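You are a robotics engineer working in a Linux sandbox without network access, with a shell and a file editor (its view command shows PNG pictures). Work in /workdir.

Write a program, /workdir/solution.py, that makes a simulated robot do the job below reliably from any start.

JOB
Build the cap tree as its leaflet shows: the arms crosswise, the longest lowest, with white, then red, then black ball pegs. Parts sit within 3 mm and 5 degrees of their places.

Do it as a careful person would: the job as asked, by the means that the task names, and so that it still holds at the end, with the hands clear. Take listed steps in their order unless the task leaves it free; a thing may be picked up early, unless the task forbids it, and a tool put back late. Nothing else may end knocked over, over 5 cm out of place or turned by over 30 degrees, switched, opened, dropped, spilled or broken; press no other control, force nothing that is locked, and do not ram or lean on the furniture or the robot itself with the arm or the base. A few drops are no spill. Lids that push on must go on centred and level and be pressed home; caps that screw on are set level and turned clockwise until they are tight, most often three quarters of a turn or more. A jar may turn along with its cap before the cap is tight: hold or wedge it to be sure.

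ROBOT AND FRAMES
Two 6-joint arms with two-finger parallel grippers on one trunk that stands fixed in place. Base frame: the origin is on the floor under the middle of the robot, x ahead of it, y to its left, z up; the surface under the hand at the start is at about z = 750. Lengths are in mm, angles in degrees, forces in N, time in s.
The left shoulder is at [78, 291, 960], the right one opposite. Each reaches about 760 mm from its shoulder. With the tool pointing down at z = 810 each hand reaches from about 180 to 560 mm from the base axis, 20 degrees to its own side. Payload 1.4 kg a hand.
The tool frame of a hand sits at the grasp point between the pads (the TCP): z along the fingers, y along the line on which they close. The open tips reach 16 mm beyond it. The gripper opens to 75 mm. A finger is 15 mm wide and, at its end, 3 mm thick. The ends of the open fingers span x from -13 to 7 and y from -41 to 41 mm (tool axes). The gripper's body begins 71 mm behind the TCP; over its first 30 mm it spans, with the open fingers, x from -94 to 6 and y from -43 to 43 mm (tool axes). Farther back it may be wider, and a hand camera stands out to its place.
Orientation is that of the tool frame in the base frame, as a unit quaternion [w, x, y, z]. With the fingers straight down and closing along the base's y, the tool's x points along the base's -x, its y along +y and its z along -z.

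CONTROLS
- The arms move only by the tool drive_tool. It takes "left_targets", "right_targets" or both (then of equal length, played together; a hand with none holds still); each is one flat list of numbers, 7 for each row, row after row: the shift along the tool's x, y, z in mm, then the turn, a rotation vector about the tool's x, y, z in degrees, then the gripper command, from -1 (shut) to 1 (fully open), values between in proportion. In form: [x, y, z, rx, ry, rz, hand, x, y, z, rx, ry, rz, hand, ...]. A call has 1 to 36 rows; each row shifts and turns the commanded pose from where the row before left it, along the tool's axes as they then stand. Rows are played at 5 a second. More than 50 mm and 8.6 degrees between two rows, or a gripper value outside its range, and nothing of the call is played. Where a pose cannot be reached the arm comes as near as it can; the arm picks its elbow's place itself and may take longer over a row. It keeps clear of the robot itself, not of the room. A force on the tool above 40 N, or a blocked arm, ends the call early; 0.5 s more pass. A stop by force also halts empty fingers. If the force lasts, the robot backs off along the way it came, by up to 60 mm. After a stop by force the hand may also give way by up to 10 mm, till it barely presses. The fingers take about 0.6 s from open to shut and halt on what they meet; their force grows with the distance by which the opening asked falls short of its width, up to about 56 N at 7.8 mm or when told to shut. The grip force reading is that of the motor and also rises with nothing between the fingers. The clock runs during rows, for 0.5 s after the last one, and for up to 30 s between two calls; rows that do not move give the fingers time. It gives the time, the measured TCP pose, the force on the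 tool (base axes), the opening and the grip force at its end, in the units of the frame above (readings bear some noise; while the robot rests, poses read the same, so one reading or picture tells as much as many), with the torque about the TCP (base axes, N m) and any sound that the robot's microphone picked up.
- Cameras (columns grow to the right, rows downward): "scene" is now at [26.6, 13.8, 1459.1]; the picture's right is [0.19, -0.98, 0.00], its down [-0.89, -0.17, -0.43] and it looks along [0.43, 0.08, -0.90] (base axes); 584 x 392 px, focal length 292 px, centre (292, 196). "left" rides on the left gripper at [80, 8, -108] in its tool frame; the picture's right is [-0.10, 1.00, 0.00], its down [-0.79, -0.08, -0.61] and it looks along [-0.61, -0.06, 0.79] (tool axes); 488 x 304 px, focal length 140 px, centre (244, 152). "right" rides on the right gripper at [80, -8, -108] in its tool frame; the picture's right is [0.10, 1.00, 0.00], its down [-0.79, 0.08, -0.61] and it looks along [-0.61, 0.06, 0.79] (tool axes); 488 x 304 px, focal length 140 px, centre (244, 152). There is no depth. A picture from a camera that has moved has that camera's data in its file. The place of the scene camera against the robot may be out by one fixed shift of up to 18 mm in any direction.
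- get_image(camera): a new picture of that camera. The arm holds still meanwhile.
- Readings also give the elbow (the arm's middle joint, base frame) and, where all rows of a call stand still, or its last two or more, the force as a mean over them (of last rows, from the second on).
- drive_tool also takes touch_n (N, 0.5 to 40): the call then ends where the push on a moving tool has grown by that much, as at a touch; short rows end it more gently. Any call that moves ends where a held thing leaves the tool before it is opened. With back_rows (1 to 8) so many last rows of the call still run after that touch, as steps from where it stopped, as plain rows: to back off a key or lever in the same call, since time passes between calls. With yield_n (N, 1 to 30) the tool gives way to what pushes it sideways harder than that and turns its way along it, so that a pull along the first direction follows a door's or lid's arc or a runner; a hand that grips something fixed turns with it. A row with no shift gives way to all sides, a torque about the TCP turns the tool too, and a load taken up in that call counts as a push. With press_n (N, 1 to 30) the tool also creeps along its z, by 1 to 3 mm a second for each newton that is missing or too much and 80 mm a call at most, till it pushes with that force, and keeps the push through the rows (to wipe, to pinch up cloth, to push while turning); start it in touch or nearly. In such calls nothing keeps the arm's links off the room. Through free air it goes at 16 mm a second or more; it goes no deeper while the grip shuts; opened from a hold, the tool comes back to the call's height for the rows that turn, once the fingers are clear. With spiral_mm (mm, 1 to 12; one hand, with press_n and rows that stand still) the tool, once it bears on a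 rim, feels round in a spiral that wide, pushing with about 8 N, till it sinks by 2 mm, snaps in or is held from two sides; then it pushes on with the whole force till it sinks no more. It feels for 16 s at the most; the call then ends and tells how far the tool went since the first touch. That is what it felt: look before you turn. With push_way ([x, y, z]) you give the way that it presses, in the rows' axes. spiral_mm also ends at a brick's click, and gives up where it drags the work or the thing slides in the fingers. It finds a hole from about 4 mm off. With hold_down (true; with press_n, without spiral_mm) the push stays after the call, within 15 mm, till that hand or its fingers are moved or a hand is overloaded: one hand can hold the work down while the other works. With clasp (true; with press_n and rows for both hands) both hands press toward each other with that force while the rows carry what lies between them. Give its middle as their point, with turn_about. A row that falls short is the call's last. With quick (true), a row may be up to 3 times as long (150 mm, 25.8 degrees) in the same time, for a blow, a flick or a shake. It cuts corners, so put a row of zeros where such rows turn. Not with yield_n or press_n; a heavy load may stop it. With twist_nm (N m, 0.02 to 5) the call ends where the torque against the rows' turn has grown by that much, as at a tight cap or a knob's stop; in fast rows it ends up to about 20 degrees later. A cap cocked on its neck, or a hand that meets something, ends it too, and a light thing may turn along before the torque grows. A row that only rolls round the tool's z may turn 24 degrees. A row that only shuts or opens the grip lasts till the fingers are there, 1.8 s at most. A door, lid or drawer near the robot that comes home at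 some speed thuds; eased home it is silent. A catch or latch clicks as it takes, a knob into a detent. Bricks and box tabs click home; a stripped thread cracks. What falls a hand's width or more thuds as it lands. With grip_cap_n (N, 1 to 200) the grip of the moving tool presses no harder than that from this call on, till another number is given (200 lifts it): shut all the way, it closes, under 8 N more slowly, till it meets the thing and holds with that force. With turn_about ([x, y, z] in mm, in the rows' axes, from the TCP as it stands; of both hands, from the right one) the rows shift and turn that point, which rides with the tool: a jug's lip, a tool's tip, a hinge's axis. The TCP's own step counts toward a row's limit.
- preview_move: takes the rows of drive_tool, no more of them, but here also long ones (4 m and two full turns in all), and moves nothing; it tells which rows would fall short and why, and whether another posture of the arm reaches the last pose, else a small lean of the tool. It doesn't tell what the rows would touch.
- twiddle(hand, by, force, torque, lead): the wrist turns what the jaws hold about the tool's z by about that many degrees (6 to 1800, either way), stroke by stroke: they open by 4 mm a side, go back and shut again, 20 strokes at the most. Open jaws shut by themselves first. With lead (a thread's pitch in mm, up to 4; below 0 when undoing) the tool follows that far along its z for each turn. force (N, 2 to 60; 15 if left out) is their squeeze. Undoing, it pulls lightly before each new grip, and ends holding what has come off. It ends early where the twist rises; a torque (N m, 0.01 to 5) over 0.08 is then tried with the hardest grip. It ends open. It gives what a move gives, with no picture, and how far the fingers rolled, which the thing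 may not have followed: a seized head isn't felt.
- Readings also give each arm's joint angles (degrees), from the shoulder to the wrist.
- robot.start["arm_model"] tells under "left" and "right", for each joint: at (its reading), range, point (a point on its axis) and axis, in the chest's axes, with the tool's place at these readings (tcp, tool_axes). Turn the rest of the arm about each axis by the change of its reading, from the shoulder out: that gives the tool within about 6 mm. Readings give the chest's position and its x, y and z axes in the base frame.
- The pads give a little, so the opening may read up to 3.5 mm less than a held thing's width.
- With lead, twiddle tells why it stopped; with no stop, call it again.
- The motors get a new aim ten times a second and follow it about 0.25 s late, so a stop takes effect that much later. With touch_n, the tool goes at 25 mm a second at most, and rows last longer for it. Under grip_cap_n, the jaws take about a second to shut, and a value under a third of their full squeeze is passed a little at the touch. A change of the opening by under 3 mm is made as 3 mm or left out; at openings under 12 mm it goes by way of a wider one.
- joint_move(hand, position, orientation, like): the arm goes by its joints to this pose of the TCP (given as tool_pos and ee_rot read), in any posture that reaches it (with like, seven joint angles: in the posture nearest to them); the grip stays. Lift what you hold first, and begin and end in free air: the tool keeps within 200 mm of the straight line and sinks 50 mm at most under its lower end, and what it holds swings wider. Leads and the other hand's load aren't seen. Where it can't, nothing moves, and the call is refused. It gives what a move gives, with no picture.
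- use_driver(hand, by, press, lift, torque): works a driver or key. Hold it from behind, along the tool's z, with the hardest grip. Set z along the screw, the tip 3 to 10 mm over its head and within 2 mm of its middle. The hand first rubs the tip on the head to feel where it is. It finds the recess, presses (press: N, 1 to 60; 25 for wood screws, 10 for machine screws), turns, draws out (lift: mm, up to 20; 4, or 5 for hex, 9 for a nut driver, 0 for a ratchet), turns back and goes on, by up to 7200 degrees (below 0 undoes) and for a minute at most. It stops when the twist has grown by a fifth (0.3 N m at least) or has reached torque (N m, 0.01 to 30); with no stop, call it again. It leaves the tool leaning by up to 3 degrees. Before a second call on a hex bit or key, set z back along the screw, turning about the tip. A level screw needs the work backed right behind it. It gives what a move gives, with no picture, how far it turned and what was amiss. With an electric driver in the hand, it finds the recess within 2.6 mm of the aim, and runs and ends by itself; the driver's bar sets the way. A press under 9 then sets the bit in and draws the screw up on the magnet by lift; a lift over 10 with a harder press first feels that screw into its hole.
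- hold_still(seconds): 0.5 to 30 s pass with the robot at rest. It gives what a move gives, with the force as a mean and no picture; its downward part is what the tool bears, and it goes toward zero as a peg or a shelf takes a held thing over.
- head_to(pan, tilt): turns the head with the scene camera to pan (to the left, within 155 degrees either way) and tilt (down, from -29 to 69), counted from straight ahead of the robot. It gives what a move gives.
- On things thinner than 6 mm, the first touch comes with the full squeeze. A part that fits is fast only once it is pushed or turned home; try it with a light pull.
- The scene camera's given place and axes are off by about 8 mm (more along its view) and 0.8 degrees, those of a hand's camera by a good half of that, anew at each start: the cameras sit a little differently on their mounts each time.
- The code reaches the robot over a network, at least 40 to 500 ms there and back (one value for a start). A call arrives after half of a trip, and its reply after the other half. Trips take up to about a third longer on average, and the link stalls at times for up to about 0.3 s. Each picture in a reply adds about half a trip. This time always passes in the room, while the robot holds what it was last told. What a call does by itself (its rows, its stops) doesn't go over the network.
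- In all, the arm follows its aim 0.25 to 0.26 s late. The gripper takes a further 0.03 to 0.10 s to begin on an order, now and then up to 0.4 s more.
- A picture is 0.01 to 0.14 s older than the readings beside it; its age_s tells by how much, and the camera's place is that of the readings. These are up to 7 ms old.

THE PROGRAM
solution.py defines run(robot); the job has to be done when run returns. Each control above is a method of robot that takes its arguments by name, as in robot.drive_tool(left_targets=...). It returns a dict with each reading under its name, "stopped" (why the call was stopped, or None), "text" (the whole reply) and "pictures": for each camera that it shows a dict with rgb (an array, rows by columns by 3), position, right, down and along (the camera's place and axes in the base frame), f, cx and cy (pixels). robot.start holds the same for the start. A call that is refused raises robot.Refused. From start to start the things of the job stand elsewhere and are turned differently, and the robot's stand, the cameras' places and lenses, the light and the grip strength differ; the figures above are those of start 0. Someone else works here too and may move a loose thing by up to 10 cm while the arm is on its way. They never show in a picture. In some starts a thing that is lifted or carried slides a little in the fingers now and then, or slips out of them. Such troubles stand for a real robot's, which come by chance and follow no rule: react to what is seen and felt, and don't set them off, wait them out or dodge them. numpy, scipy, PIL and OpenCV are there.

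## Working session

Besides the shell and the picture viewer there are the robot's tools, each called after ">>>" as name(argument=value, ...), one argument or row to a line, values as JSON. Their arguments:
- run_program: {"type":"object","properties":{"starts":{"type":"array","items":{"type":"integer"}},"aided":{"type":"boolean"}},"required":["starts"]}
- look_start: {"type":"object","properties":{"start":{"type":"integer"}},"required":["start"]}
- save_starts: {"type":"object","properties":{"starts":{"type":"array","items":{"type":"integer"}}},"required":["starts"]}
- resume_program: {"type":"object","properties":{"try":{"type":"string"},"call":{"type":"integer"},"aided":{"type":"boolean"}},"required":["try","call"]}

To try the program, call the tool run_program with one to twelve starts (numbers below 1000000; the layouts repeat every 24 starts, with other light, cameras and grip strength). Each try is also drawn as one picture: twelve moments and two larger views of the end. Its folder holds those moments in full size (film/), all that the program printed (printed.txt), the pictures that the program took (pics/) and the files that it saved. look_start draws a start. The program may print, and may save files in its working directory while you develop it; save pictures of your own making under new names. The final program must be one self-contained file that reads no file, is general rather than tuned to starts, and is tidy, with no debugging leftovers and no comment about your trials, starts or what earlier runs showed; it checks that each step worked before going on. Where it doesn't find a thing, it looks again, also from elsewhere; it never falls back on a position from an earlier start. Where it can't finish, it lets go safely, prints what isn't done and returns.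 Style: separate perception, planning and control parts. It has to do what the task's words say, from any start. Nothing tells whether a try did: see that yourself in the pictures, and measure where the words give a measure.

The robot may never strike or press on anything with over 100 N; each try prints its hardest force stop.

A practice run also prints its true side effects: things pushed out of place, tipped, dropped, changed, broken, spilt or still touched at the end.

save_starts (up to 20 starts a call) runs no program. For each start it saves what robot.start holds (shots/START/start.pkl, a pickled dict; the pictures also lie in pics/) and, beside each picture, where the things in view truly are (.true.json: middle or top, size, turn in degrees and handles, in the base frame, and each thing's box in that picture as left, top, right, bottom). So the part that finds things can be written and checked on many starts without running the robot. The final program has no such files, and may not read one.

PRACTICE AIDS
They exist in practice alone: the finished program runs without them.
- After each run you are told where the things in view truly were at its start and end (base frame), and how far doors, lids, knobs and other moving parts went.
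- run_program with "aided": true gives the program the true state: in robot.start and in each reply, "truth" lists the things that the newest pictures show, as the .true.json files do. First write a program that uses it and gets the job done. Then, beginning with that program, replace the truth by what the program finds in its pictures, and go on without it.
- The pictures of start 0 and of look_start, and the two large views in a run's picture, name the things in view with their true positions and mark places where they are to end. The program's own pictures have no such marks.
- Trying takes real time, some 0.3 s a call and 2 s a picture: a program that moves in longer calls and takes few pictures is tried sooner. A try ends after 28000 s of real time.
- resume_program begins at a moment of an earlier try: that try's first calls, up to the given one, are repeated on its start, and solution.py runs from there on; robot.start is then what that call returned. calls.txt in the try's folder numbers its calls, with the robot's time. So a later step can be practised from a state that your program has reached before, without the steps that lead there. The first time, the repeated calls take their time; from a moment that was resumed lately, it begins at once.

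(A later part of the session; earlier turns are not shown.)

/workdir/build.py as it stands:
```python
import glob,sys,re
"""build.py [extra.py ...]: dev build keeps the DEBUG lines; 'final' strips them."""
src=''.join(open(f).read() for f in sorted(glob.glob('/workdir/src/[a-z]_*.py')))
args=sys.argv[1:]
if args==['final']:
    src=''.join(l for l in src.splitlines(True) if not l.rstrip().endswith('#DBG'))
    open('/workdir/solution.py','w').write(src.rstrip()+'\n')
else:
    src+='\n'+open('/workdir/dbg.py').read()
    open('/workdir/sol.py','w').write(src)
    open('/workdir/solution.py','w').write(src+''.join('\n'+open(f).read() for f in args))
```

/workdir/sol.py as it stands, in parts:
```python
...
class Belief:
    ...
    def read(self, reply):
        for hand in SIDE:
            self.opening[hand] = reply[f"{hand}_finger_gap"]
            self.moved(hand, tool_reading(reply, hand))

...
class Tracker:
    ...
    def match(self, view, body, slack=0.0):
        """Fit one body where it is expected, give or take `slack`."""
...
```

>>> run_program(
  starts=[76,28,124,136,125,134],
  aided=true,
)

```text
start 76: the program ran to its end; ended at 978 s after 570 calls; force stops 0; side effects: none; picture: runs/036_start76/film.png
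truly, at the start (base frame, mm): tree foot middle [386.0, 62.0, 819.0], turned 100.0 degrees; long arm middle [465.0, 280.0, 765.0], turned 0.0 degrees; ball peg middle [340.0, -95.0, 790.0], turned -90.0 degrees; ball peg middle [412.0, -170.0, 790.0], turned -90.0 degrees; trunk block middle [525.0, -11.0, 810.0], turned 124.0 degrees; medium arm middle [451.0, 372.0, 765.0], turned -166.0 degrees; ball peg middle [702.0, -107.0, 766.0], turned 71.0 degrees; ball peg middle [340.0, -170.0, 790.0], turned -90.0 degrees; trunk block middle [586.0, -172.0, 810.0], turned -96.0 degrees; short arm middle [465.0, 215.0, 765.0], turned 0.0 degrees; ball peg middle [575.0, -358.0, 766.0], turned 43.0 degrees; ball peg middle [360.0, -229.0, 788.0], turned -160.0 degrees; tree top middle [573.0, -280.0, 772.0], turned 70.0 degrees; cap tree board middle [465.0, 70.0, 761.0], turned -90.0 degrees; cap brush middle [554.0, -389.0, 766.0], turned -56.0 degrees
truly, at the end (base frame, mm): tree foot middle [385.0, 63.0, 819.0], turned 103.0 degrees; long arm middle [385.0, 63.0, 855.0], turned -77.0 degrees; ball peg middle [354.0, 203.0, 879.0], turned -50.0 degrees; ball peg middle [417.0, -78.0, 879.0], turned -152.0 degrees; trunk block middle [385.0, 62.0, 914.0], turned -168.0 degrees; medium arm middle [385.0, 62.0, 941.0], turned -168.0 degrees; ball peg middle [274.0, 38.0, 965.0], turned -113.0 degrees; ball peg middle [496.0, 87.0, 965.0], turned -55.0 degrees; trunk block middle [385.0, 62.0, 1000.0], turned -77.0 degrees; short arm middle [385.0, 62.0, 1027.0], turned -77.0 degrees; ball peg middle [404.0, -20.0, 1051.0], turned -14.0 degrees; ball peg middle [366.0, 144.0, 1051.0], turned -148.0 degrees; tree top middle [385.0, 62.0, 1072.0], turned -167.0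 degrees; cap brush middle [550.0, -392.0, 766.0], turned -50.0 degrees; box lid middle [613.0, 558.0, 850.0], turned -88.0 degrees; lint roller roll middle [572.0, -557.0, 776.0], turned to 0.0 degrees (shut 0.0, open 360.0)
truly, parts that move: lint roller roll turns from 0 (shut) to 360 (open) degrees: 0 at the start, 0 to 0 on the way, 0 at the end
The cap tree is built.
pics 150 t 1372

start 28: the program ran to its end; ended at 1069 s after 602 calls; force stops 0; side effects: none; picture: runs/036_start28/film.png
truly, at the start (base frame, mm): tree foot middle [386.0, 62.0, 819.0], turned 100.0 degrees; long arm middle [465.0, 280.0, 765.0], turned 0.0 degrees; ball peg middle [340.0, -95.0, 790.0], turned -90.0 degrees; ball peg middle [412.0, -170.0, 790.0], turned -90.0 degrees; trunk block middle [525.0, -11.0, 810.0], turned 124.0 degrees; medium arm middle [451.0, 372.0, 765.0], turned -166.0 degrees; ball peg middle [702.0, -107.0, 766.0], turned 71.0 degrees; ball peg middle [340.0, -170.0, 790.0], turned -90.0 degrees; trunk block middle [586.0, -172.0, 810.0], turned -96.0 degrees; short arm middle [465.0, 215.0, 765.0], turned 0.0 degrees; ball peg middle [575.0, -358.0, 766.0], turned 43.0 degrees; ball peg middle [360.0, -229.0, 788.0], turned -160.0 degrees; tree top middle [573.0, -280.0, 772.0], turned 69.0 degrees; cap tree board middle [465.0, 70.0, 761.0], turned -90.0 degrees; cap brush middle [554.0, -389.0, 766.0], turned -56.0 degrees
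truly, at the end (base frame, mm): tree foot middle [386.0, 62.0, 819.0], turned 101.0 degrees; long arm middle [386.0, 62.0, 855.0], turned -80.0 degrees; ball peg middle [361.0, 204.0, 879.0], turned -48.0 degrees; ball peg middle [411.0, -80.0, 879.0], turned -124.0 degrees; trunk block middle [386.0, 62.0, 914.0], turned -169.0 degrees; medium arm middle [386.0, 62.0, 941.0], turned -169.0 degrees; ball peg middle [274.0, 41.0, 965.0], turned -22.0 degrees; ball peg middle [499.0, 83.0, 965.0], turned -57.0 degrees; trunk block middle [387.0, 62.0, 1000.0], turned -80.0 degrees; short arm middle [387.0, 62.0, 1027.0], turned -81.0 degrees; ball peg middle [401.0, -21.0, 1051.0], turned 53.0 degrees; ball peg middle [373.0, 144.0, 1051.0], turned -106.0 degrees; tree top middle [386.0, 62.0, 1072.0], turned -170.0 degrees; cap brush middle [553.0, -390.0, 766.0], turned -54.0 degrees; box lid middle [613.0, 558.0, 850.0], turned -88.0 degrees; lint roller roll middle [572.0, -557.0, 776.0], turned to 0.0 degrees (shut 0.0, open 360.0)
truly, parts that move: lint roller roll turns from 0 (shut) to 360 (open) degrees: 0 at the start, 0 to 0 on the way, 0 at the end
Misplaced: the block slipped out of the fingers.
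Trouble: the red peg sticks at the mouth of its seat.
The cap tree is built.
pics 162 t 1449

start 124: the program ran to its end; ended at 913 s after 541 calls; force stops 0; side effects: none; picture: runs/036_start124/film.png
truly, at the start (base frame, mm): tree foot middle [386.0, 62.0, 819.0], turned 100.0 degrees; long arm middle [465.0, 280.0, 765.0], turned 0.0 degrees; ball peg middle [340.0, -95.0, 790.0], turned -90.0 degrees; ball peg middle [412.0, -170.0, 790.0], turned -90.0 degrees; trunk block middle [525.0, -11.0, 810.0], turned 124.0 degrees; medium arm middle [451.0, 372.0, 765.0], turned -166.0 degrees; ball peg middle [702.0, -107.0, 766.0], turned 71.0 degrees; ball peg middle [340.0, -170.0, 790.0], turned -90.0 degrees; trunk block middle [586.0, -172.0, 810.0], turned -96.0 degrees; short arm middle [465.0, 215.0, 765.0], turned 0.0 degrees; ball peg middle [575.0, -358.0, 766.0], turned 43.0 degrees; ball peg middle [360.0, -229.0, 788.0], turned -160.0 degrees; tree top middle [573.0, -280.0, 772.0], turned 69.0 degrees; cap tree board middle [465.0, 70.0, 761.0], turned -90.0 degrees; cap brush middle [554.0, -389.0, 766.0], turned -56.0 degrees
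truly, at the end (base frame, mm): tree foot middle [385.0, 63.0, 819.0], turned 102.0 degrees; long arm middle [385.0, 63.0, 855.0], turned -78.0 degrees; ball peg middle [354.0, 204.0, 879.0], turned 163.0 degrees; ball peg middle [416.0, -78.0, 879.0], turned -113.0 degrees; trunk block middle [385.0, 63.0, 914.0], turned 103.0 degrees; medium arm middle [385.0, 63.0, 941.0], turned -168.0 degrees; ball peg middle [274.0, 38.0, 965.0], turned -126.0 degrees; ball peg middle [497.0, 87.0, 965.0], turned -48.0 degrees; trunk block middle [385.0, 62.0, 1000.0], turned -78.0 degrees; short arm middle [385.0, 62.0, 1027.0], turned -78.0 degrees; ball peg middle [403.0, -20.0, 1051.0], turned -1.0 degrees; ball peg middle [368.0, 145.0, 1051.0], turned -145.0 degrees; tree top middle [385.0, 63.0, 1072.0], turned -168.0 degrees; cap brush middle [552.0, -392.0, 766.0], turned -49.0 degrees; lint roller roll middle [572.0, -557.0, 776.0], turned to 0.0 degrees (shut 0.0, open 360.0); box lid middle [613.0, 558.0, 850.0], turned -88.0 degrees
truly, parts that move: lint roller roll turns from 0 (shut) to 360 (open) degrees: 0 at the start, 0 to 0 on the way, 0 at the end
The cap tree is built.
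pics 144 t 1257

start 136: the program ran to its end; ended at 919 s after 559 calls; force stops 0; side effects: none; picture: runs/036_start136/film.png
truly, at the start (base frame, mm): tree foot middle [394.0, -12.0, 819.0], turned -91.0 degrees; long arm middle [415.0, 230.0, 765.0], turned 0.0 degrees; ball peg middle [290.0, -145.0, 790.0], turned -90.0 degrees; ball peg middle [380.0, -297.0, 780.0], turned -103.0 degrees; trunk block middle [569.0, 74.0, 810.0], turned -147.0 degrees; medium arm middle [415.0, 295.0, 765.0], turned 0.0 degrees; ball peg middle [564.0, -218.0, 788.0], turned -134.0 degrees; ball peg middle [433.0, -440.0, 766.0], turned -119.0 degrees; trunk block middle [507.0, -159.0, 810.0], turned 83.0 degrees; short arm middle [415.0, 165.0, 765.0], turned 0.0 degrees; ball peg middle [434.0, -220.0, 790.0], turned -90.0 degrees; ball peg middle [362.0, -145.0, 790.0], turned -90.0 degrees; tree top middle [317.0, -340.0, 772.0], turned -161.0 degrees; cap tree board middle [415.0, 20.0, 761.0], turned -90.0 degrees; cap brush middle [509.0, -428.0, 766.0], turned -62.0 degrees
truly, at the end (base frame, mm): tree foot middle [394.0, -12.0, 819.0], turned -90.0 degrees; long arm middle [394.0, -13.0, 855.0], turned 0.0 degrees; ball peg middle [250.0, -12.0, 879.0], turned 178.0 degrees; ball peg middle [538.0, -14.0, 879.0], turned 35.0 degrees; trunk block middle [394.0, -13.0, 1000.0], turned -90.0 degrees; medium arm middle [394.0, -12.0, 941.0], turned -90.0 degrees; ball peg middle [394.0, -126.0, 965.0], turned -117.0 degrees; ball peg middle [394.0, 102.0, 965.0], turned -149.0 degrees; trunk block middle [394.0, -12.0, 914.0], turned 90.0 degrees; short arm middle [394.0, -13.0, 1027.0], turned 0.0 degrees; ball peg middle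 [310.0, -12.0, 1051.0], turned -127.0 degrees; ball peg middle [478.0, -13.0, 1051.0], turned -37.0 degrees; tree top middle [394.0, -13.0, 1072.0], turned -90.0 degrees; box lid middle [563.0, 508.0, 850.0], turned -88.0 degrees; cap brush middle [514.0, -432.0, 766.0], turned -65.0 degrees; baseball cap middle [572.0, 514.0, 799.0], its own corners [[423.0, 580.0, 765.0], [433.0, 430.0, 763.0], [643.0, 438.0, 765.0], [700.0, 607.0, 812.0]], 68% lying open
truly, parts that move: lint roller roll turns from 0 (shut) to 360 (open) degrees: 0 at the start, 0 to 0 on the way, 0 at the end
Trouble: the white peg sticks at the mouth of its seat.
The cap tree is built.
pics 150 t 1303

start 125: the program ran to its end; ended at 1311 s after 728 calls; force stops 0; side effects: none; picture: runs/036_start125/film.png
truly, at the start (base frame, mm): tree foot middle [340.0, 63.0, 819.0], turned 91.0 degrees; long arm middle [362.0, 280.0, 765.0], turned 0.0 degrees; ball peg middle [238.0, -95.0, 790.0], turned -90.0 degrees; ball peg middle [376.0, -369.0, 766.0], turned -149.0 degrees; trunk block middle [579.0, -75.0, 767.0], turned 30.0 degrees; medium arm middle [388.0, 432.0, 757.0], turned 4.0 degrees; ball peg middle [382.0, -95.0, 790.0], turned -90.0 degrees; ball peg middle [217.0, -229.0, 788.0], turned 114.0 degrees; trunk block middle [277.0, -234.0, 810.0], turned -8.0 degrees; short arm middle [362.0, 215.0, 765.0], turned 0.0 degrees; ball peg middle [459.0, -101.0, 788.0], turned 115.0 degrees; ball peg middle [310.0, -95.0, 790.0], turned -90.0 degrees; tree top middle [447.0, -197.0, 796.0], turned 62.0 degrees; cap tree board middle [363.0, 70.0, 761.0], turned -90.0 degrees; cap brush middle [459.0, -378.0, 766.0], turned -62.0 degrees
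truly, at the end (base frame, mm): tree foot middle [339.0, 63.0, 819.0], turned 93.0 degrees; long arm middle [339.0, 63.0, 855.0], turned 3.0 degrees; ball peg middle [483.0, 71.0, 879.0], turned 23.0 degrees; ball peg middle [196.0, 55.0, 879.0], turned -147.0 degrees; trunk block middle [340.0, 63.0, 914.0], turned 93.0 degrees; medium arm middle [340.0, 62.0, 941.0], turned -87.0 degrees; ball peg middle [333.0, 176.0, 965.0], turned -129.0 degrees; ball peg middle [346.0, -51.0, 965.0], turned 28.0 degrees; trunk block middle [340.0, 62.0, 1000.0], turned 3.0 degrees; short arm middle [340.0, 62.0, 1027.0], turned 3.0 degrees; ball peg middle [256.0, 58.0, 1051.0], turned 134.0 degrees; ball peg middle [423.0, 67.0, 1051.0], turned -129.0 degrees; tree top middle [339.0, 63.0, 1072.0], turned 93.0 degrees; box lid middle [513.0, 558.0, 850.0], turned -88.0 degrees; cap brush middle [460.0, -378.0, 766.0], turned -65.0 degrees; lint roller roll middle [472.0, -557.0, 776.0], turned to 0.0 degrees (shut 0.0, open 360.0)
truly, parts that move: lint roller roll turns from 0 (shut) to 360 (open) degrees: 0 at the start, 0 to 0 on the way, 0 at the end
Shifted: the short arm lies otherwise than thought.
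Shifted: the block sits badly in the hand.
Trouble: the right hand met something.
Shifted: the short arm lies otherwise than thought.
Misplaced: the short arm slipped out of the fingers.
Misplaced: the medium arm is not where it was.
Trouble: the medium arm is hidden from the left camera.
Misplaced: the short arm slipped out of the fingers.
The cap tree is built.
pics 194 t 1732

start 134: the program ran to its end; ended at 1147 s after 726 calls; force stops 0; side effects: none; picture: runs/036_start134/film.png
truly, at the start (base frame, mm): tree foot middle [519.0, 78.0, 819.0], turned 91.0 degrees; long arm middle [463.0, 285.0, 765.0], turned 1.0 degrees; ball peg middle [344.0, -92.0, 790.0], turned -89.0 degrees; ball peg middle [417.0, -166.0, 790.0], turned -89.0 degrees; trunk block middle [689.0, 109.0, 793.0], turned -95.0 degrees; medium arm middle [450.0, 378.0, 765.0], turned 13.0 degrees; ball peg middle [424.0, -241.0, 780.0], turned -48.0 degrees; ball peg middle [314.0, -224.0, 788.0], turned 30.0 degrees; trunk block middle [567.0, -104.0, 810.0], turned -53.0 degrees; short arm middle [464.0, 220.0, 765.0], turned 1.0 degrees; ball peg middle [513.0, -241.0, 780.0], turned 96.0 degrees; ball peg middle [416.0, -91.0, 790.0], turned -89.0 degrees; tree top middle [575.0, -276.0, 772.0], turned 62.0 degrees; cap tree board middle [466.0, 75.0, 761.0], turned -89.0 degrees; cap brush middle [559.0, -378.0, 766.0], turned -62.0 degrees
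truly, at the end (base frame, mm): tree foot middle [479.0, 82.0, 819.0], turned 117.0 degrees; long arm middle [479.0, 82.0, 855.0], turned 26.0 degrees; ball peg middle [349.0, 19.0, 879.0], turned -35.0 degrees; ball peg middle [608.0, 145.0, 879.0], turned -64.0 degrees; trunk block middle [479.0, 82.0, 1000.0], turned -154.0 degrees; medium arm middle [479.0, 82.0, 941.0], turned -64.0 degrees; ball peg middle [529.0, -20.0, 965.0], turned 30.0 degrees; ball peg middle [429.0, 184.0, 965.0], turned 25.0 degrees; trunk block middle [479.0, 82.0, 914.0], turned -64.0 degrees; short arm middle [479.0, 82.0, 1027.0], turned 27.0 degrees; ball peg middle [404.0, 45.0, 1051.0], turned -149.0 degrees; ball peg middle [554.0, 120.0, 1051.0], turned -149.0 degrees; tree top middle [479.0, 82.0, 1072.0], turned 116.0 degrees; cap brush middle [557.0, -379.0, 766.0], turned -55.0 degrees; box lid middle [613.0, 558.0, 850.0], turned -88.0 degrees; lint roller roll middle [572.0, -557.0, 776.0], turned to 0.0 degrees (shut 0.0, open 360.0)
truly, parts that move: lint roller roll turns from 0 (shut) to 360 (open) degrees: 0 at the start, 0 to 0 on the way, 0 at the end
Misplaced: the long arm is not where it was.
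Misplaced: the top is not where it was.
The cap tree is built.
pics 188 t 1523
```

```bash
cd /workdir && for r in 028 029 032 033 034 035 036; do echo $r $(ls -d runs/${r}_* | wc -l) sticks $(cat runs/${r}_*/log.txt | grep -c "sticks at") miss $(cat runs/${r}_*/log.txt | grep -c "^MISS"); done; for s in 28 136; do echo == $s; grep -B26 "sticks at" runs/036_start$s/log.txt | grep -E "^play|ready|probe|touch|lower|wiggle|TROUBLE" | cut -c1-150; done; grep -h "fan.*True" runs/036_*/log.txt | cut -c1-140
```

```text
028 9 sticks 0 miss 87
029 10 sticks 0 miss 69
032 1 sticks 0 miss 2
033 6 sticks 1 miss 22
034 6 sticks 0 miss 33
035 4 sticks 0 miss 45
036 6 sticks 2 miss 37
== 28
play right 1 {} lag [-3.4  0.7 -2.2 -0.1 -0.1  0.5] F [-0.2 -0.8  0.5] gap 36.60 False
play right 1 {} lag [-3.1  0.7 -1.8  0.   0.   0.6] F [-0.3  1.5  1.3] gap 36.60 False
   ready red peg off [-0.9  0.1 16.  -0.2 -0.1 -0. ] bt 0.9 true 1 relerr [-1.   0.   0.9  1.  -1.2]
play right 4 {} lag [-1.4 -1.2 -2.8 -0.   0.1  0.7] F [ 1.  -0.6  0.4] gap 36.60 False
   probe red peg off [-2.4  2.1  8.   0.  -0.1 -0. ] bt 0.9 true 0 relerr [-2.6  0.9 -0.1  1.  -1. ]
   touch red peg off [-2.   0.8  8.7  0.3  0.3  0. ] bt 0.5 true 0 relerr [-2.2 -0.5 -0.2  1.3 -0.7]
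play right 3 {} lag [-2.  -0.7 -2.1 -0.2 -0.1  0.5] F [0.5 1.7 0.8] gap 36.60 False
   lower 1.69 1.44
play right 1 {} lag [-1.2 -0.9 -2.3 -0.4  0.   0.2] F [0.5 0.5 1.3] gap 36.60 False
   lower -0.50 -0.39
play right 1 {} lag [-1.4 -1.  -2.7 -0.6  0.   0.2] F [ 0.3 -2.3 -0.3] gap 36.60 False
   touch red peg off [-1.4 -2.8 12.1 -0.4  6.7  0.1] bt 7.2 true 0 relerr [-0.3 -3.8 -1.5  3.1 -7.3]
TROUBLE the red peg sticks at the mouth of its seat
== 136
play right 1 {} lag [ 0.4  0.   0.9  0.2 -0.1 -0.2] F [-0.3 -1.5  0.6] gap 35.70 False
play right 1 {} lag [ 0.8  0.1  1.3  0.4 -0.  -0.1] F [0.7 1.5 0.2] gap 35.70 False
play right 1 {} lag [0.  0.6 1.3 0.3 0.1 0.1] F [1.1 1.9 0.4] gap 35.70 False
play right 1 {} lag [ 0.3 -0.2  1.2  0.2  0.1  0.1] F [ 0.  -1.  -0.3] gap 35.70 False
   ready white peg off [-1.1  1.1 16.   0.1 -0.1  0. ] bt 0.6 true 0 relerr [-1.2  1.8  1.3 -0.7 -0.1]
play right 4 {} lag [ 0.   0.2 -0.  -0.1  0.2  0.2] F [0.3 0.3 0.3] gap 35.70 False
   probe white peg off [-0.5  0.   8.3  0.3 -0.1  0. ] bt 0.6 true 0 relerr [-0.6  0.6  1.6 -0.7 -0.3]
   touch white peg off [-1.2  0.3  6.8  0.6 -0.5  0. ] bt 0.9 true 0 relerr [-1.3  0.9  0.8 -0.4 -0.5]
play right 3 {} lag [-0.1  0.4  0.2  0.4  0.2 -0. ] F [ 0.3 -1.   0.6] gap 35.70 False
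   lower -0.25 0.03
play right 1 {} lag [-0.1  0.3  0.1  0.4  0.2 -0. ] F [-0.6 -0.6  0.2] gap 35.70 False
   touch white peg off [-2.1  0.9 12.9 -0.5  5.3 -0.1] bt 5.1 true 0 relerr [-0.9 -0.5  0.8  0.1 -4.8]
TROUBLE the white peg sticks at the mouth of its seat
   recapture-fan black peg here 0.9 0.46 best 6.3 0.77 c0.95 [  0.4  -0.2  -1.   -9.1   3.2 -45.7] True
   recapture-fan black peg here 2.4 0.55 best 8.6 0.71 c0.91 [ -0.4  -2.2  -0.9 -22.9  10.3 -48.7] True
   recapture-fan black peg here 0.3 0.47 best 8.1 0.87 c0.34 [  0.4  -0.2   0.2 -34.  -12.7 -92.9] True
   recapture-fan black peg here -4.1 0.38 best 5.7 0.71 c0.80 [ 0.7  0.3 -1.4  8.5  5.4 38.4] True
   recapture-fan black peg here 1.8 0.48 best 8.6 0.67 c0.78 [  1.1  -1.   -1.1 -42.9  17.1 -84. ] True
   recapture-fan black peg here 0.4 0.48 best 5.1 0.57 c0.39 [ -0.2  -0.    0.1 -11.7   8.6 -19.8] True
   recapture-fan black peg here 0.6 0.46 best 5.3 0.61 c0.34 [ -0.2   0.7   0.2  75.2  -5.3 100.2] True
   recapture-fan black peg here 2.3 0.50 best 7.2 0.65 c0.83 [ -0.5  -0.7  -0.  -71.4   7.1 -97.2] True
```

```bash
cd /workdir && for s in 28 136; do echo == $s; grep -B9 -A14 "sticks at" runs/036_start$s/log.txt | grep -vE "^play" | cut -c1-150; done; diff old/src_ctx13/m_handling.py src/m_handling.py | grep -A12 -B3 "beside its hole"; grep -n "def tipped" -A12 src/*.py | cut -c1-160; python3 - <<'E'
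import re,glob,numpy as np
rows=[]
for f in sorted(glob.glob('/workdir/runs/0[23]*_start*/log.txt')):
    L=open(f).read().split('\n');st=None
    for i,l in enumerate(L):
        if l.startswith('   lower'): st=i
        m=re.match(r'\s+prefer ([-\d.]+) ([\d.]+) / ([-\d.]+) ([\d.]+)',l)
        if m and i+1<len(L) and 'touch' in L[i+1]:
            t=re.search(r'bt ([\d.]+) true (\d+)',L[i+1])
            if t: rows.append((f[14:-8],st is not None and i-st<9,*map(float,m.groups()),float(t.group(1)),int(t.group(2))))
P=[r for r in rows if r[1]];print(len(rows),len(P))
for r in P:
    if r[4]>r[2]-3 or r[7]>=2: print(r)
E
```

```text
== 28
   lower -0.50 -0.39
look 104 right t996 reg 0.74 bb:75/99 la:82/58 ff:70/91 ma:65/25 sa:97/79 bb:92/53 bb:77/68 tt:71/70 wp:76/42 wp:79/76 bp:78/80 bp:90/77
   recapture red peg here 9.7 0.75 best 9.6 0.75 c0.20 [-0.2  0.3 -0.   0.3  2.4  0.5] False
   in hand q0.75 c0.21 [-0.2  0.4 -0.   0.1  0.7  0.4] False
   watch red peg off [-1.6  0.6  0.9  0.6  0.1  0. ] bt 0.5 true 0 relerr [-2.  -0.6  0.4  1.3 -0.6]
   prefer 11.4 0.65 / 12.0 0.65 [-1.2 -0.2  2.   1.1 -6.6 -1.7]
   touch red peg off [-1.4 -2.8 12.1 -0.4  6.7  0.1] bt 7.2 true 0 relerr [-0.3 -3.8 -1.5  3.1 -7.3]
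TROUBLE the red peg sticks at the mouth of its seat
MOVE red peg [ 277.5   30.4 1013.1] right cost 4.2 stop [ 435.8 -297.   756.2] t72 griptilt 50 op 55 z [ 77.  -6. -64.] [ 21.  32. -92.]
   recapture-fan black peg here 1.8 0.48 best 8.6 0.67 c0.78 [  1.1  -1.   -1.1 -42.9  17.1 -84. ] True
look 105 right t1012 reg 0.68 bb:69/87 tt:86/91 bp:74/95 bp:70/76
   recapture-fan red peg here 16.5 0.86 best 16.4 0.85 c0.61 [ 0.1 -0.   0.1  0.1  0.2  0.8] False
   recapture red peg here 16.5 0.86 best 16.4 0.85 c0.61 [0.1 0.  0.1 0.1 0.2 0.6] False
   in hand q0.86 c0.61 [0.1 0.  0.1 0.2 0.4 0.3] False
   watch red peg off [ 0.5  1.4 44.   0.1 -0.1 -0.2] bt 0.0 true None relerr None
   recapture-fan black peg here 12.1 0.70 best 11.8 0.71 c0.81 [ 1.5 -0.5 -1.   0.3 -0.2 -0.7] False
look 106 right t1016 reg 0.65 bb:60/49 tt:81/88 bp:79/89 bp:69/81
   recapture red peg here 15.1 0.80 best 15.2 0.81 c0.65 [ 0.1  0.  -0.  -0.3  0.7  0.2] False
== 136
   lower -0.25 0.03
look 40 right t414 reg 0.74 bb:74/88 la:45/46 ff:65/92 ma:84/65 sa:86/81 bb:66/85 tt:75/64 wp:67/99 rp:86/77 bp:85/61 bp:87/38
   recapture white peg here 7.9 0.65 best 8.0 0.65 c0.66 [-0.1  0.1 -0.1  0.2  1.1  0.7] False
   in hand q0.65 c0.67 [-0.2  0.1 -0.1 -0.   0.4  1.4] False
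   watch white peg off [-2.1  0.9 12.9 -0.5  5.3 -0.1] bt 5.1 true 0 relerr [-0.9 -0.5  0.8  0.1 -4.8]
   prefer 2.0 0.45 / 1.4 0.44 [-0.8  0.1  1.7  0.3 -0.4  0. ]
   touch white peg off [-2.1  0.9 12.9 -0.5  5.3 -0.1] bt 5.1 true 0 relerr [-0.9 -0.5  0.8  0.1 -4.8]
TROUBLE the white peg sticks at the mouth of its seat
MOVE white peg [257.8 -16.3 925.6] right cost 3.0 stop [ 298.4 -226.4  760. ] t0 griptilt 29 op 55 z [ 47. -14. -87.] [ -1.  49. -87.]
look 41 right t428 reg 0.64 bb:71/90 la:39/42? ff:70/71 sa:66/44 bb:79/74 rp:69/65 bp:74/61 bp:80/70
   recapture-fan white peg here 7.6 0.61 best 7.5 0.60 c0.75 [ 0.3 -0.3 -0.6  2.3  0.9 -0.1] False
   recapture white peg here 7.6 0.61 best 7.5 0.61 c0.75 [ 0.2 -0.3 -0.6  2.2  0.8 -0.4] False
   in hand q0.61 c0.75 [ 0.2  0.1 -0.6  0.9  0.7 -2.4] False
   watch white peg off [-0.3 -0.  58.1 -0.6 -0.1  0. ] bt 0.0 true 0 relerr [-0.4 -0.7  0.  -0.3 -0.4]
look 42 right t434 reg 0.66 bb:71/83 la:15/9? ff:76/53 sa:68/51 bb:77/72 tt:82/99 rp:70/64 bp:70/60 bp:89/72
   recapture white peg here 4.8 0.51 best 4.4 0.50 c0.76 [ 0.6 -0.2 -0.3  1.8  1.  -1.4] False
   in hand q0.51 c0.76 [ 0.7 -0.4  0.   0.7  1.  -2.1] False
   watch white peg off [ 1.1  0.3 21.9 -0.2  0.1  0. ] bt 0.0 true 0 relerr [-0.8 -0.6 -0.1 -0.3 -0.8]
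>         self.engaged, self.bed = True, place.mouth[2]
181a193,194
>             if norm(place.offset(self.body, place.seat)[:2]) > HOLE_RADIUS - 1:
>                 raise Trouble(f"the {self.body.name} has gone down beside its hole")
251c264
<         view = self._watch(place)
---
>         view = self._watch(place, touching=True)
276,277c289,290
<         """Go down till the body rests."""
<         for _ in range(12):
---
>         """Go down till the body rests. After the first steps its seat leads it, and is not pushed aside."""
>         for step in range(12):
279c292,295
<             stopped = self.arm.push(tool(target), 2.5)
src/h_plans.py:167:    def tipped(self, dip):
src/h_plans.py-168-        """The pose of the arm that bears this place, if the place is pressed down by `dip`."""
src/h_plans.py-169-        T = self.base.T
src/h_plans.py-170-        spoke = (self.seat[:3, 3] - T[:3, 3]) * [1, 1, 0]
src/h_plans.py-171-        tilt = np.degrees(dip / (norm(spoke) - TIMBER / 2)) * np.cross(Z, unit(spoke))
src/h_plans.py-172-        return twist(np.r_[0, 0, 0, tilt], T[:3, 3] + TIMBER / 2 * unit(spoke)) @ T
src/h_plans.py-173-
src/h_plans.py-174-    def offset(self, body, T):
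src/h_plans.py-175-        """The twist from this place's pose T to the body, for the nearest of the body's equal poses."""
src/h_plans.py-176-        gaps = [gap_between(equal, body.T, T[:3, 3]) for equal in T @ turns(SYMMETRY[body.kind])]
src/h_plans.py-177-        gap = min(gaps, key=lambda g: norm(g[3:]))
src/h_plans.py-178-        if body.kind == "peg":
src/h_plans.py-179-            gap[3:] = rotvec(turn_onto(T[:3, 2], body.axis))
693 241
('028_start79', True, 54.9, 0.75, -17.4, 0.32, 2.6, 3)
('028_start81', True, 24.7, 0.68, -9.2, 0.35, 1.7, 2)
('028_start83', True, 35.4, 0.8, -11.7, 0.33, 2.5, 2)
('029_start100', True, 25.8, 0.81, -4.1, 0.4, 1.6, 2)
('029_start83', True, 35.9, 0.79, -20.6, 0.28, 2.4, 2)
('029_start84', True, 63.4, 0.84, -11.2, 0.36, 2.4, 2)
('029_start96', True, 16.6, 0.63, -2.6, 0.39, 1.6, 2)
('029_start98', True, 33.5, 0.75, -15.7, 0.33, 1.9, 2)
('029_start99', True, 16.5, 0.87, 6.9, 0.58, 1.6, 2)
('033_start103', True, 52.0, 0.87, 42.0, 0.85, 2.1, 2)
('033_start114', True, 20.6, 0.64, 6.4, 0.54, 2.4, 2)
('033_start114', True, 25.3, 0.71, -6.7, 0.39, 1.9, 2)
('033_start127', True, 16.9, 0.87, 7.9, 0.6, 1.0, 2)
('034_start103', True, 75.6, 0.86, -24.4, 0.31, 2.0, 2)
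('034_start112', True, 23.5, 0.68, -6.4, 0.39, 2.3, 2)
('034_start18', True, 15.2, 0.7, -4.0, 0.38, 3.0, 2)
('034_start49', True, 66.9, 0.81, -44.5, 0.22, 2.2, 2)
('034_start83', True, 33.4, 0.89, 13.9, 0.81, 1.4, 2)
('034_start83', True, 36.2, 0.78, -16.8, 0.31, 2.4, 2)
('035_start28', True, 35.6, 0.74, -20.3, 0.27, 2.0, 2)
('035_start52', True, 18.8, 0.87, 7.7, 0.58, 2.3, 2)
('035_start76', True, 26.5, 0.8, 0.1, 0.41, 1.8, 2)
('036_start125', True, 36.3, 0.74, -9.9, 0.36, 3.3, 2)
('036_start136', True, 2.0, 0.45, 1.4, 0.44, 5.1, 0)
('036_start28', True, 25.2, 0.66, 11.2, 0.63, 1.9, 2)
('036_start28', True, 11.4, 0.65, 12.0, 0.65, 7.2, 0)
('036_start76', True, 30.6, 0.75, 15.7, 0.67, 2.4, 2)
```

```bash
cd /workdir && rm -rf old/src_ctx14 && cp -r src old/src_ctx14 && python3 build.py final && python3 lint.py solution.py x; grep -nE "DBG|debug_|note\(|truth|open\(|pickle" solution.py | head; wc -l solution.py; cp solution.py old/solution_final_037.py; md5sum solution.py; sed -n 1,30p solution.py
```

```text
attr? room.min 1693
attr? room.argmax 2613
attr? (share * place).sum 671
unused ['__init__', 'run']
long []
714:                self._open((hand, name), covariance)
716:        self._open(("scene", "mount"), spread(13, 1.0))
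720:    def _open(self, key, covariance):
728:        self._open(body, np.zeros((6, 6)))
2955 solution.py
cc902c8188e53afdb8c6a364dd7b1c75  solution.py
"""Build the cap tree with two arms.

Parts of the program: geometry and robot model, perception, planning, control, the job.
Lengths are in mm, angles in degrees; a pose is a 4 x 4 matrix in the base frame.
"""
from collections import Counter
from itertools import islice, permutations, product

import cv2
import numpy as np
from scipy.ndimage import distance_transform_edt, map_coordinates
from scipy.sparse.csgraph import dijkstra
from scipy.spatial.transform import Rotation

# =============================================================================
# Geometry
# =============================================================================

X, Y, Z = np.eye(3)
norm = np.linalg.norm


def unit(v):
    return v / max(norm(v), 1e-9)


def pose(R=np.eye(3), p=(0, 0, 0)):
    T = np.eye(4)
    T[:3, :3], T[:3, 3] = R, p
    return T
```

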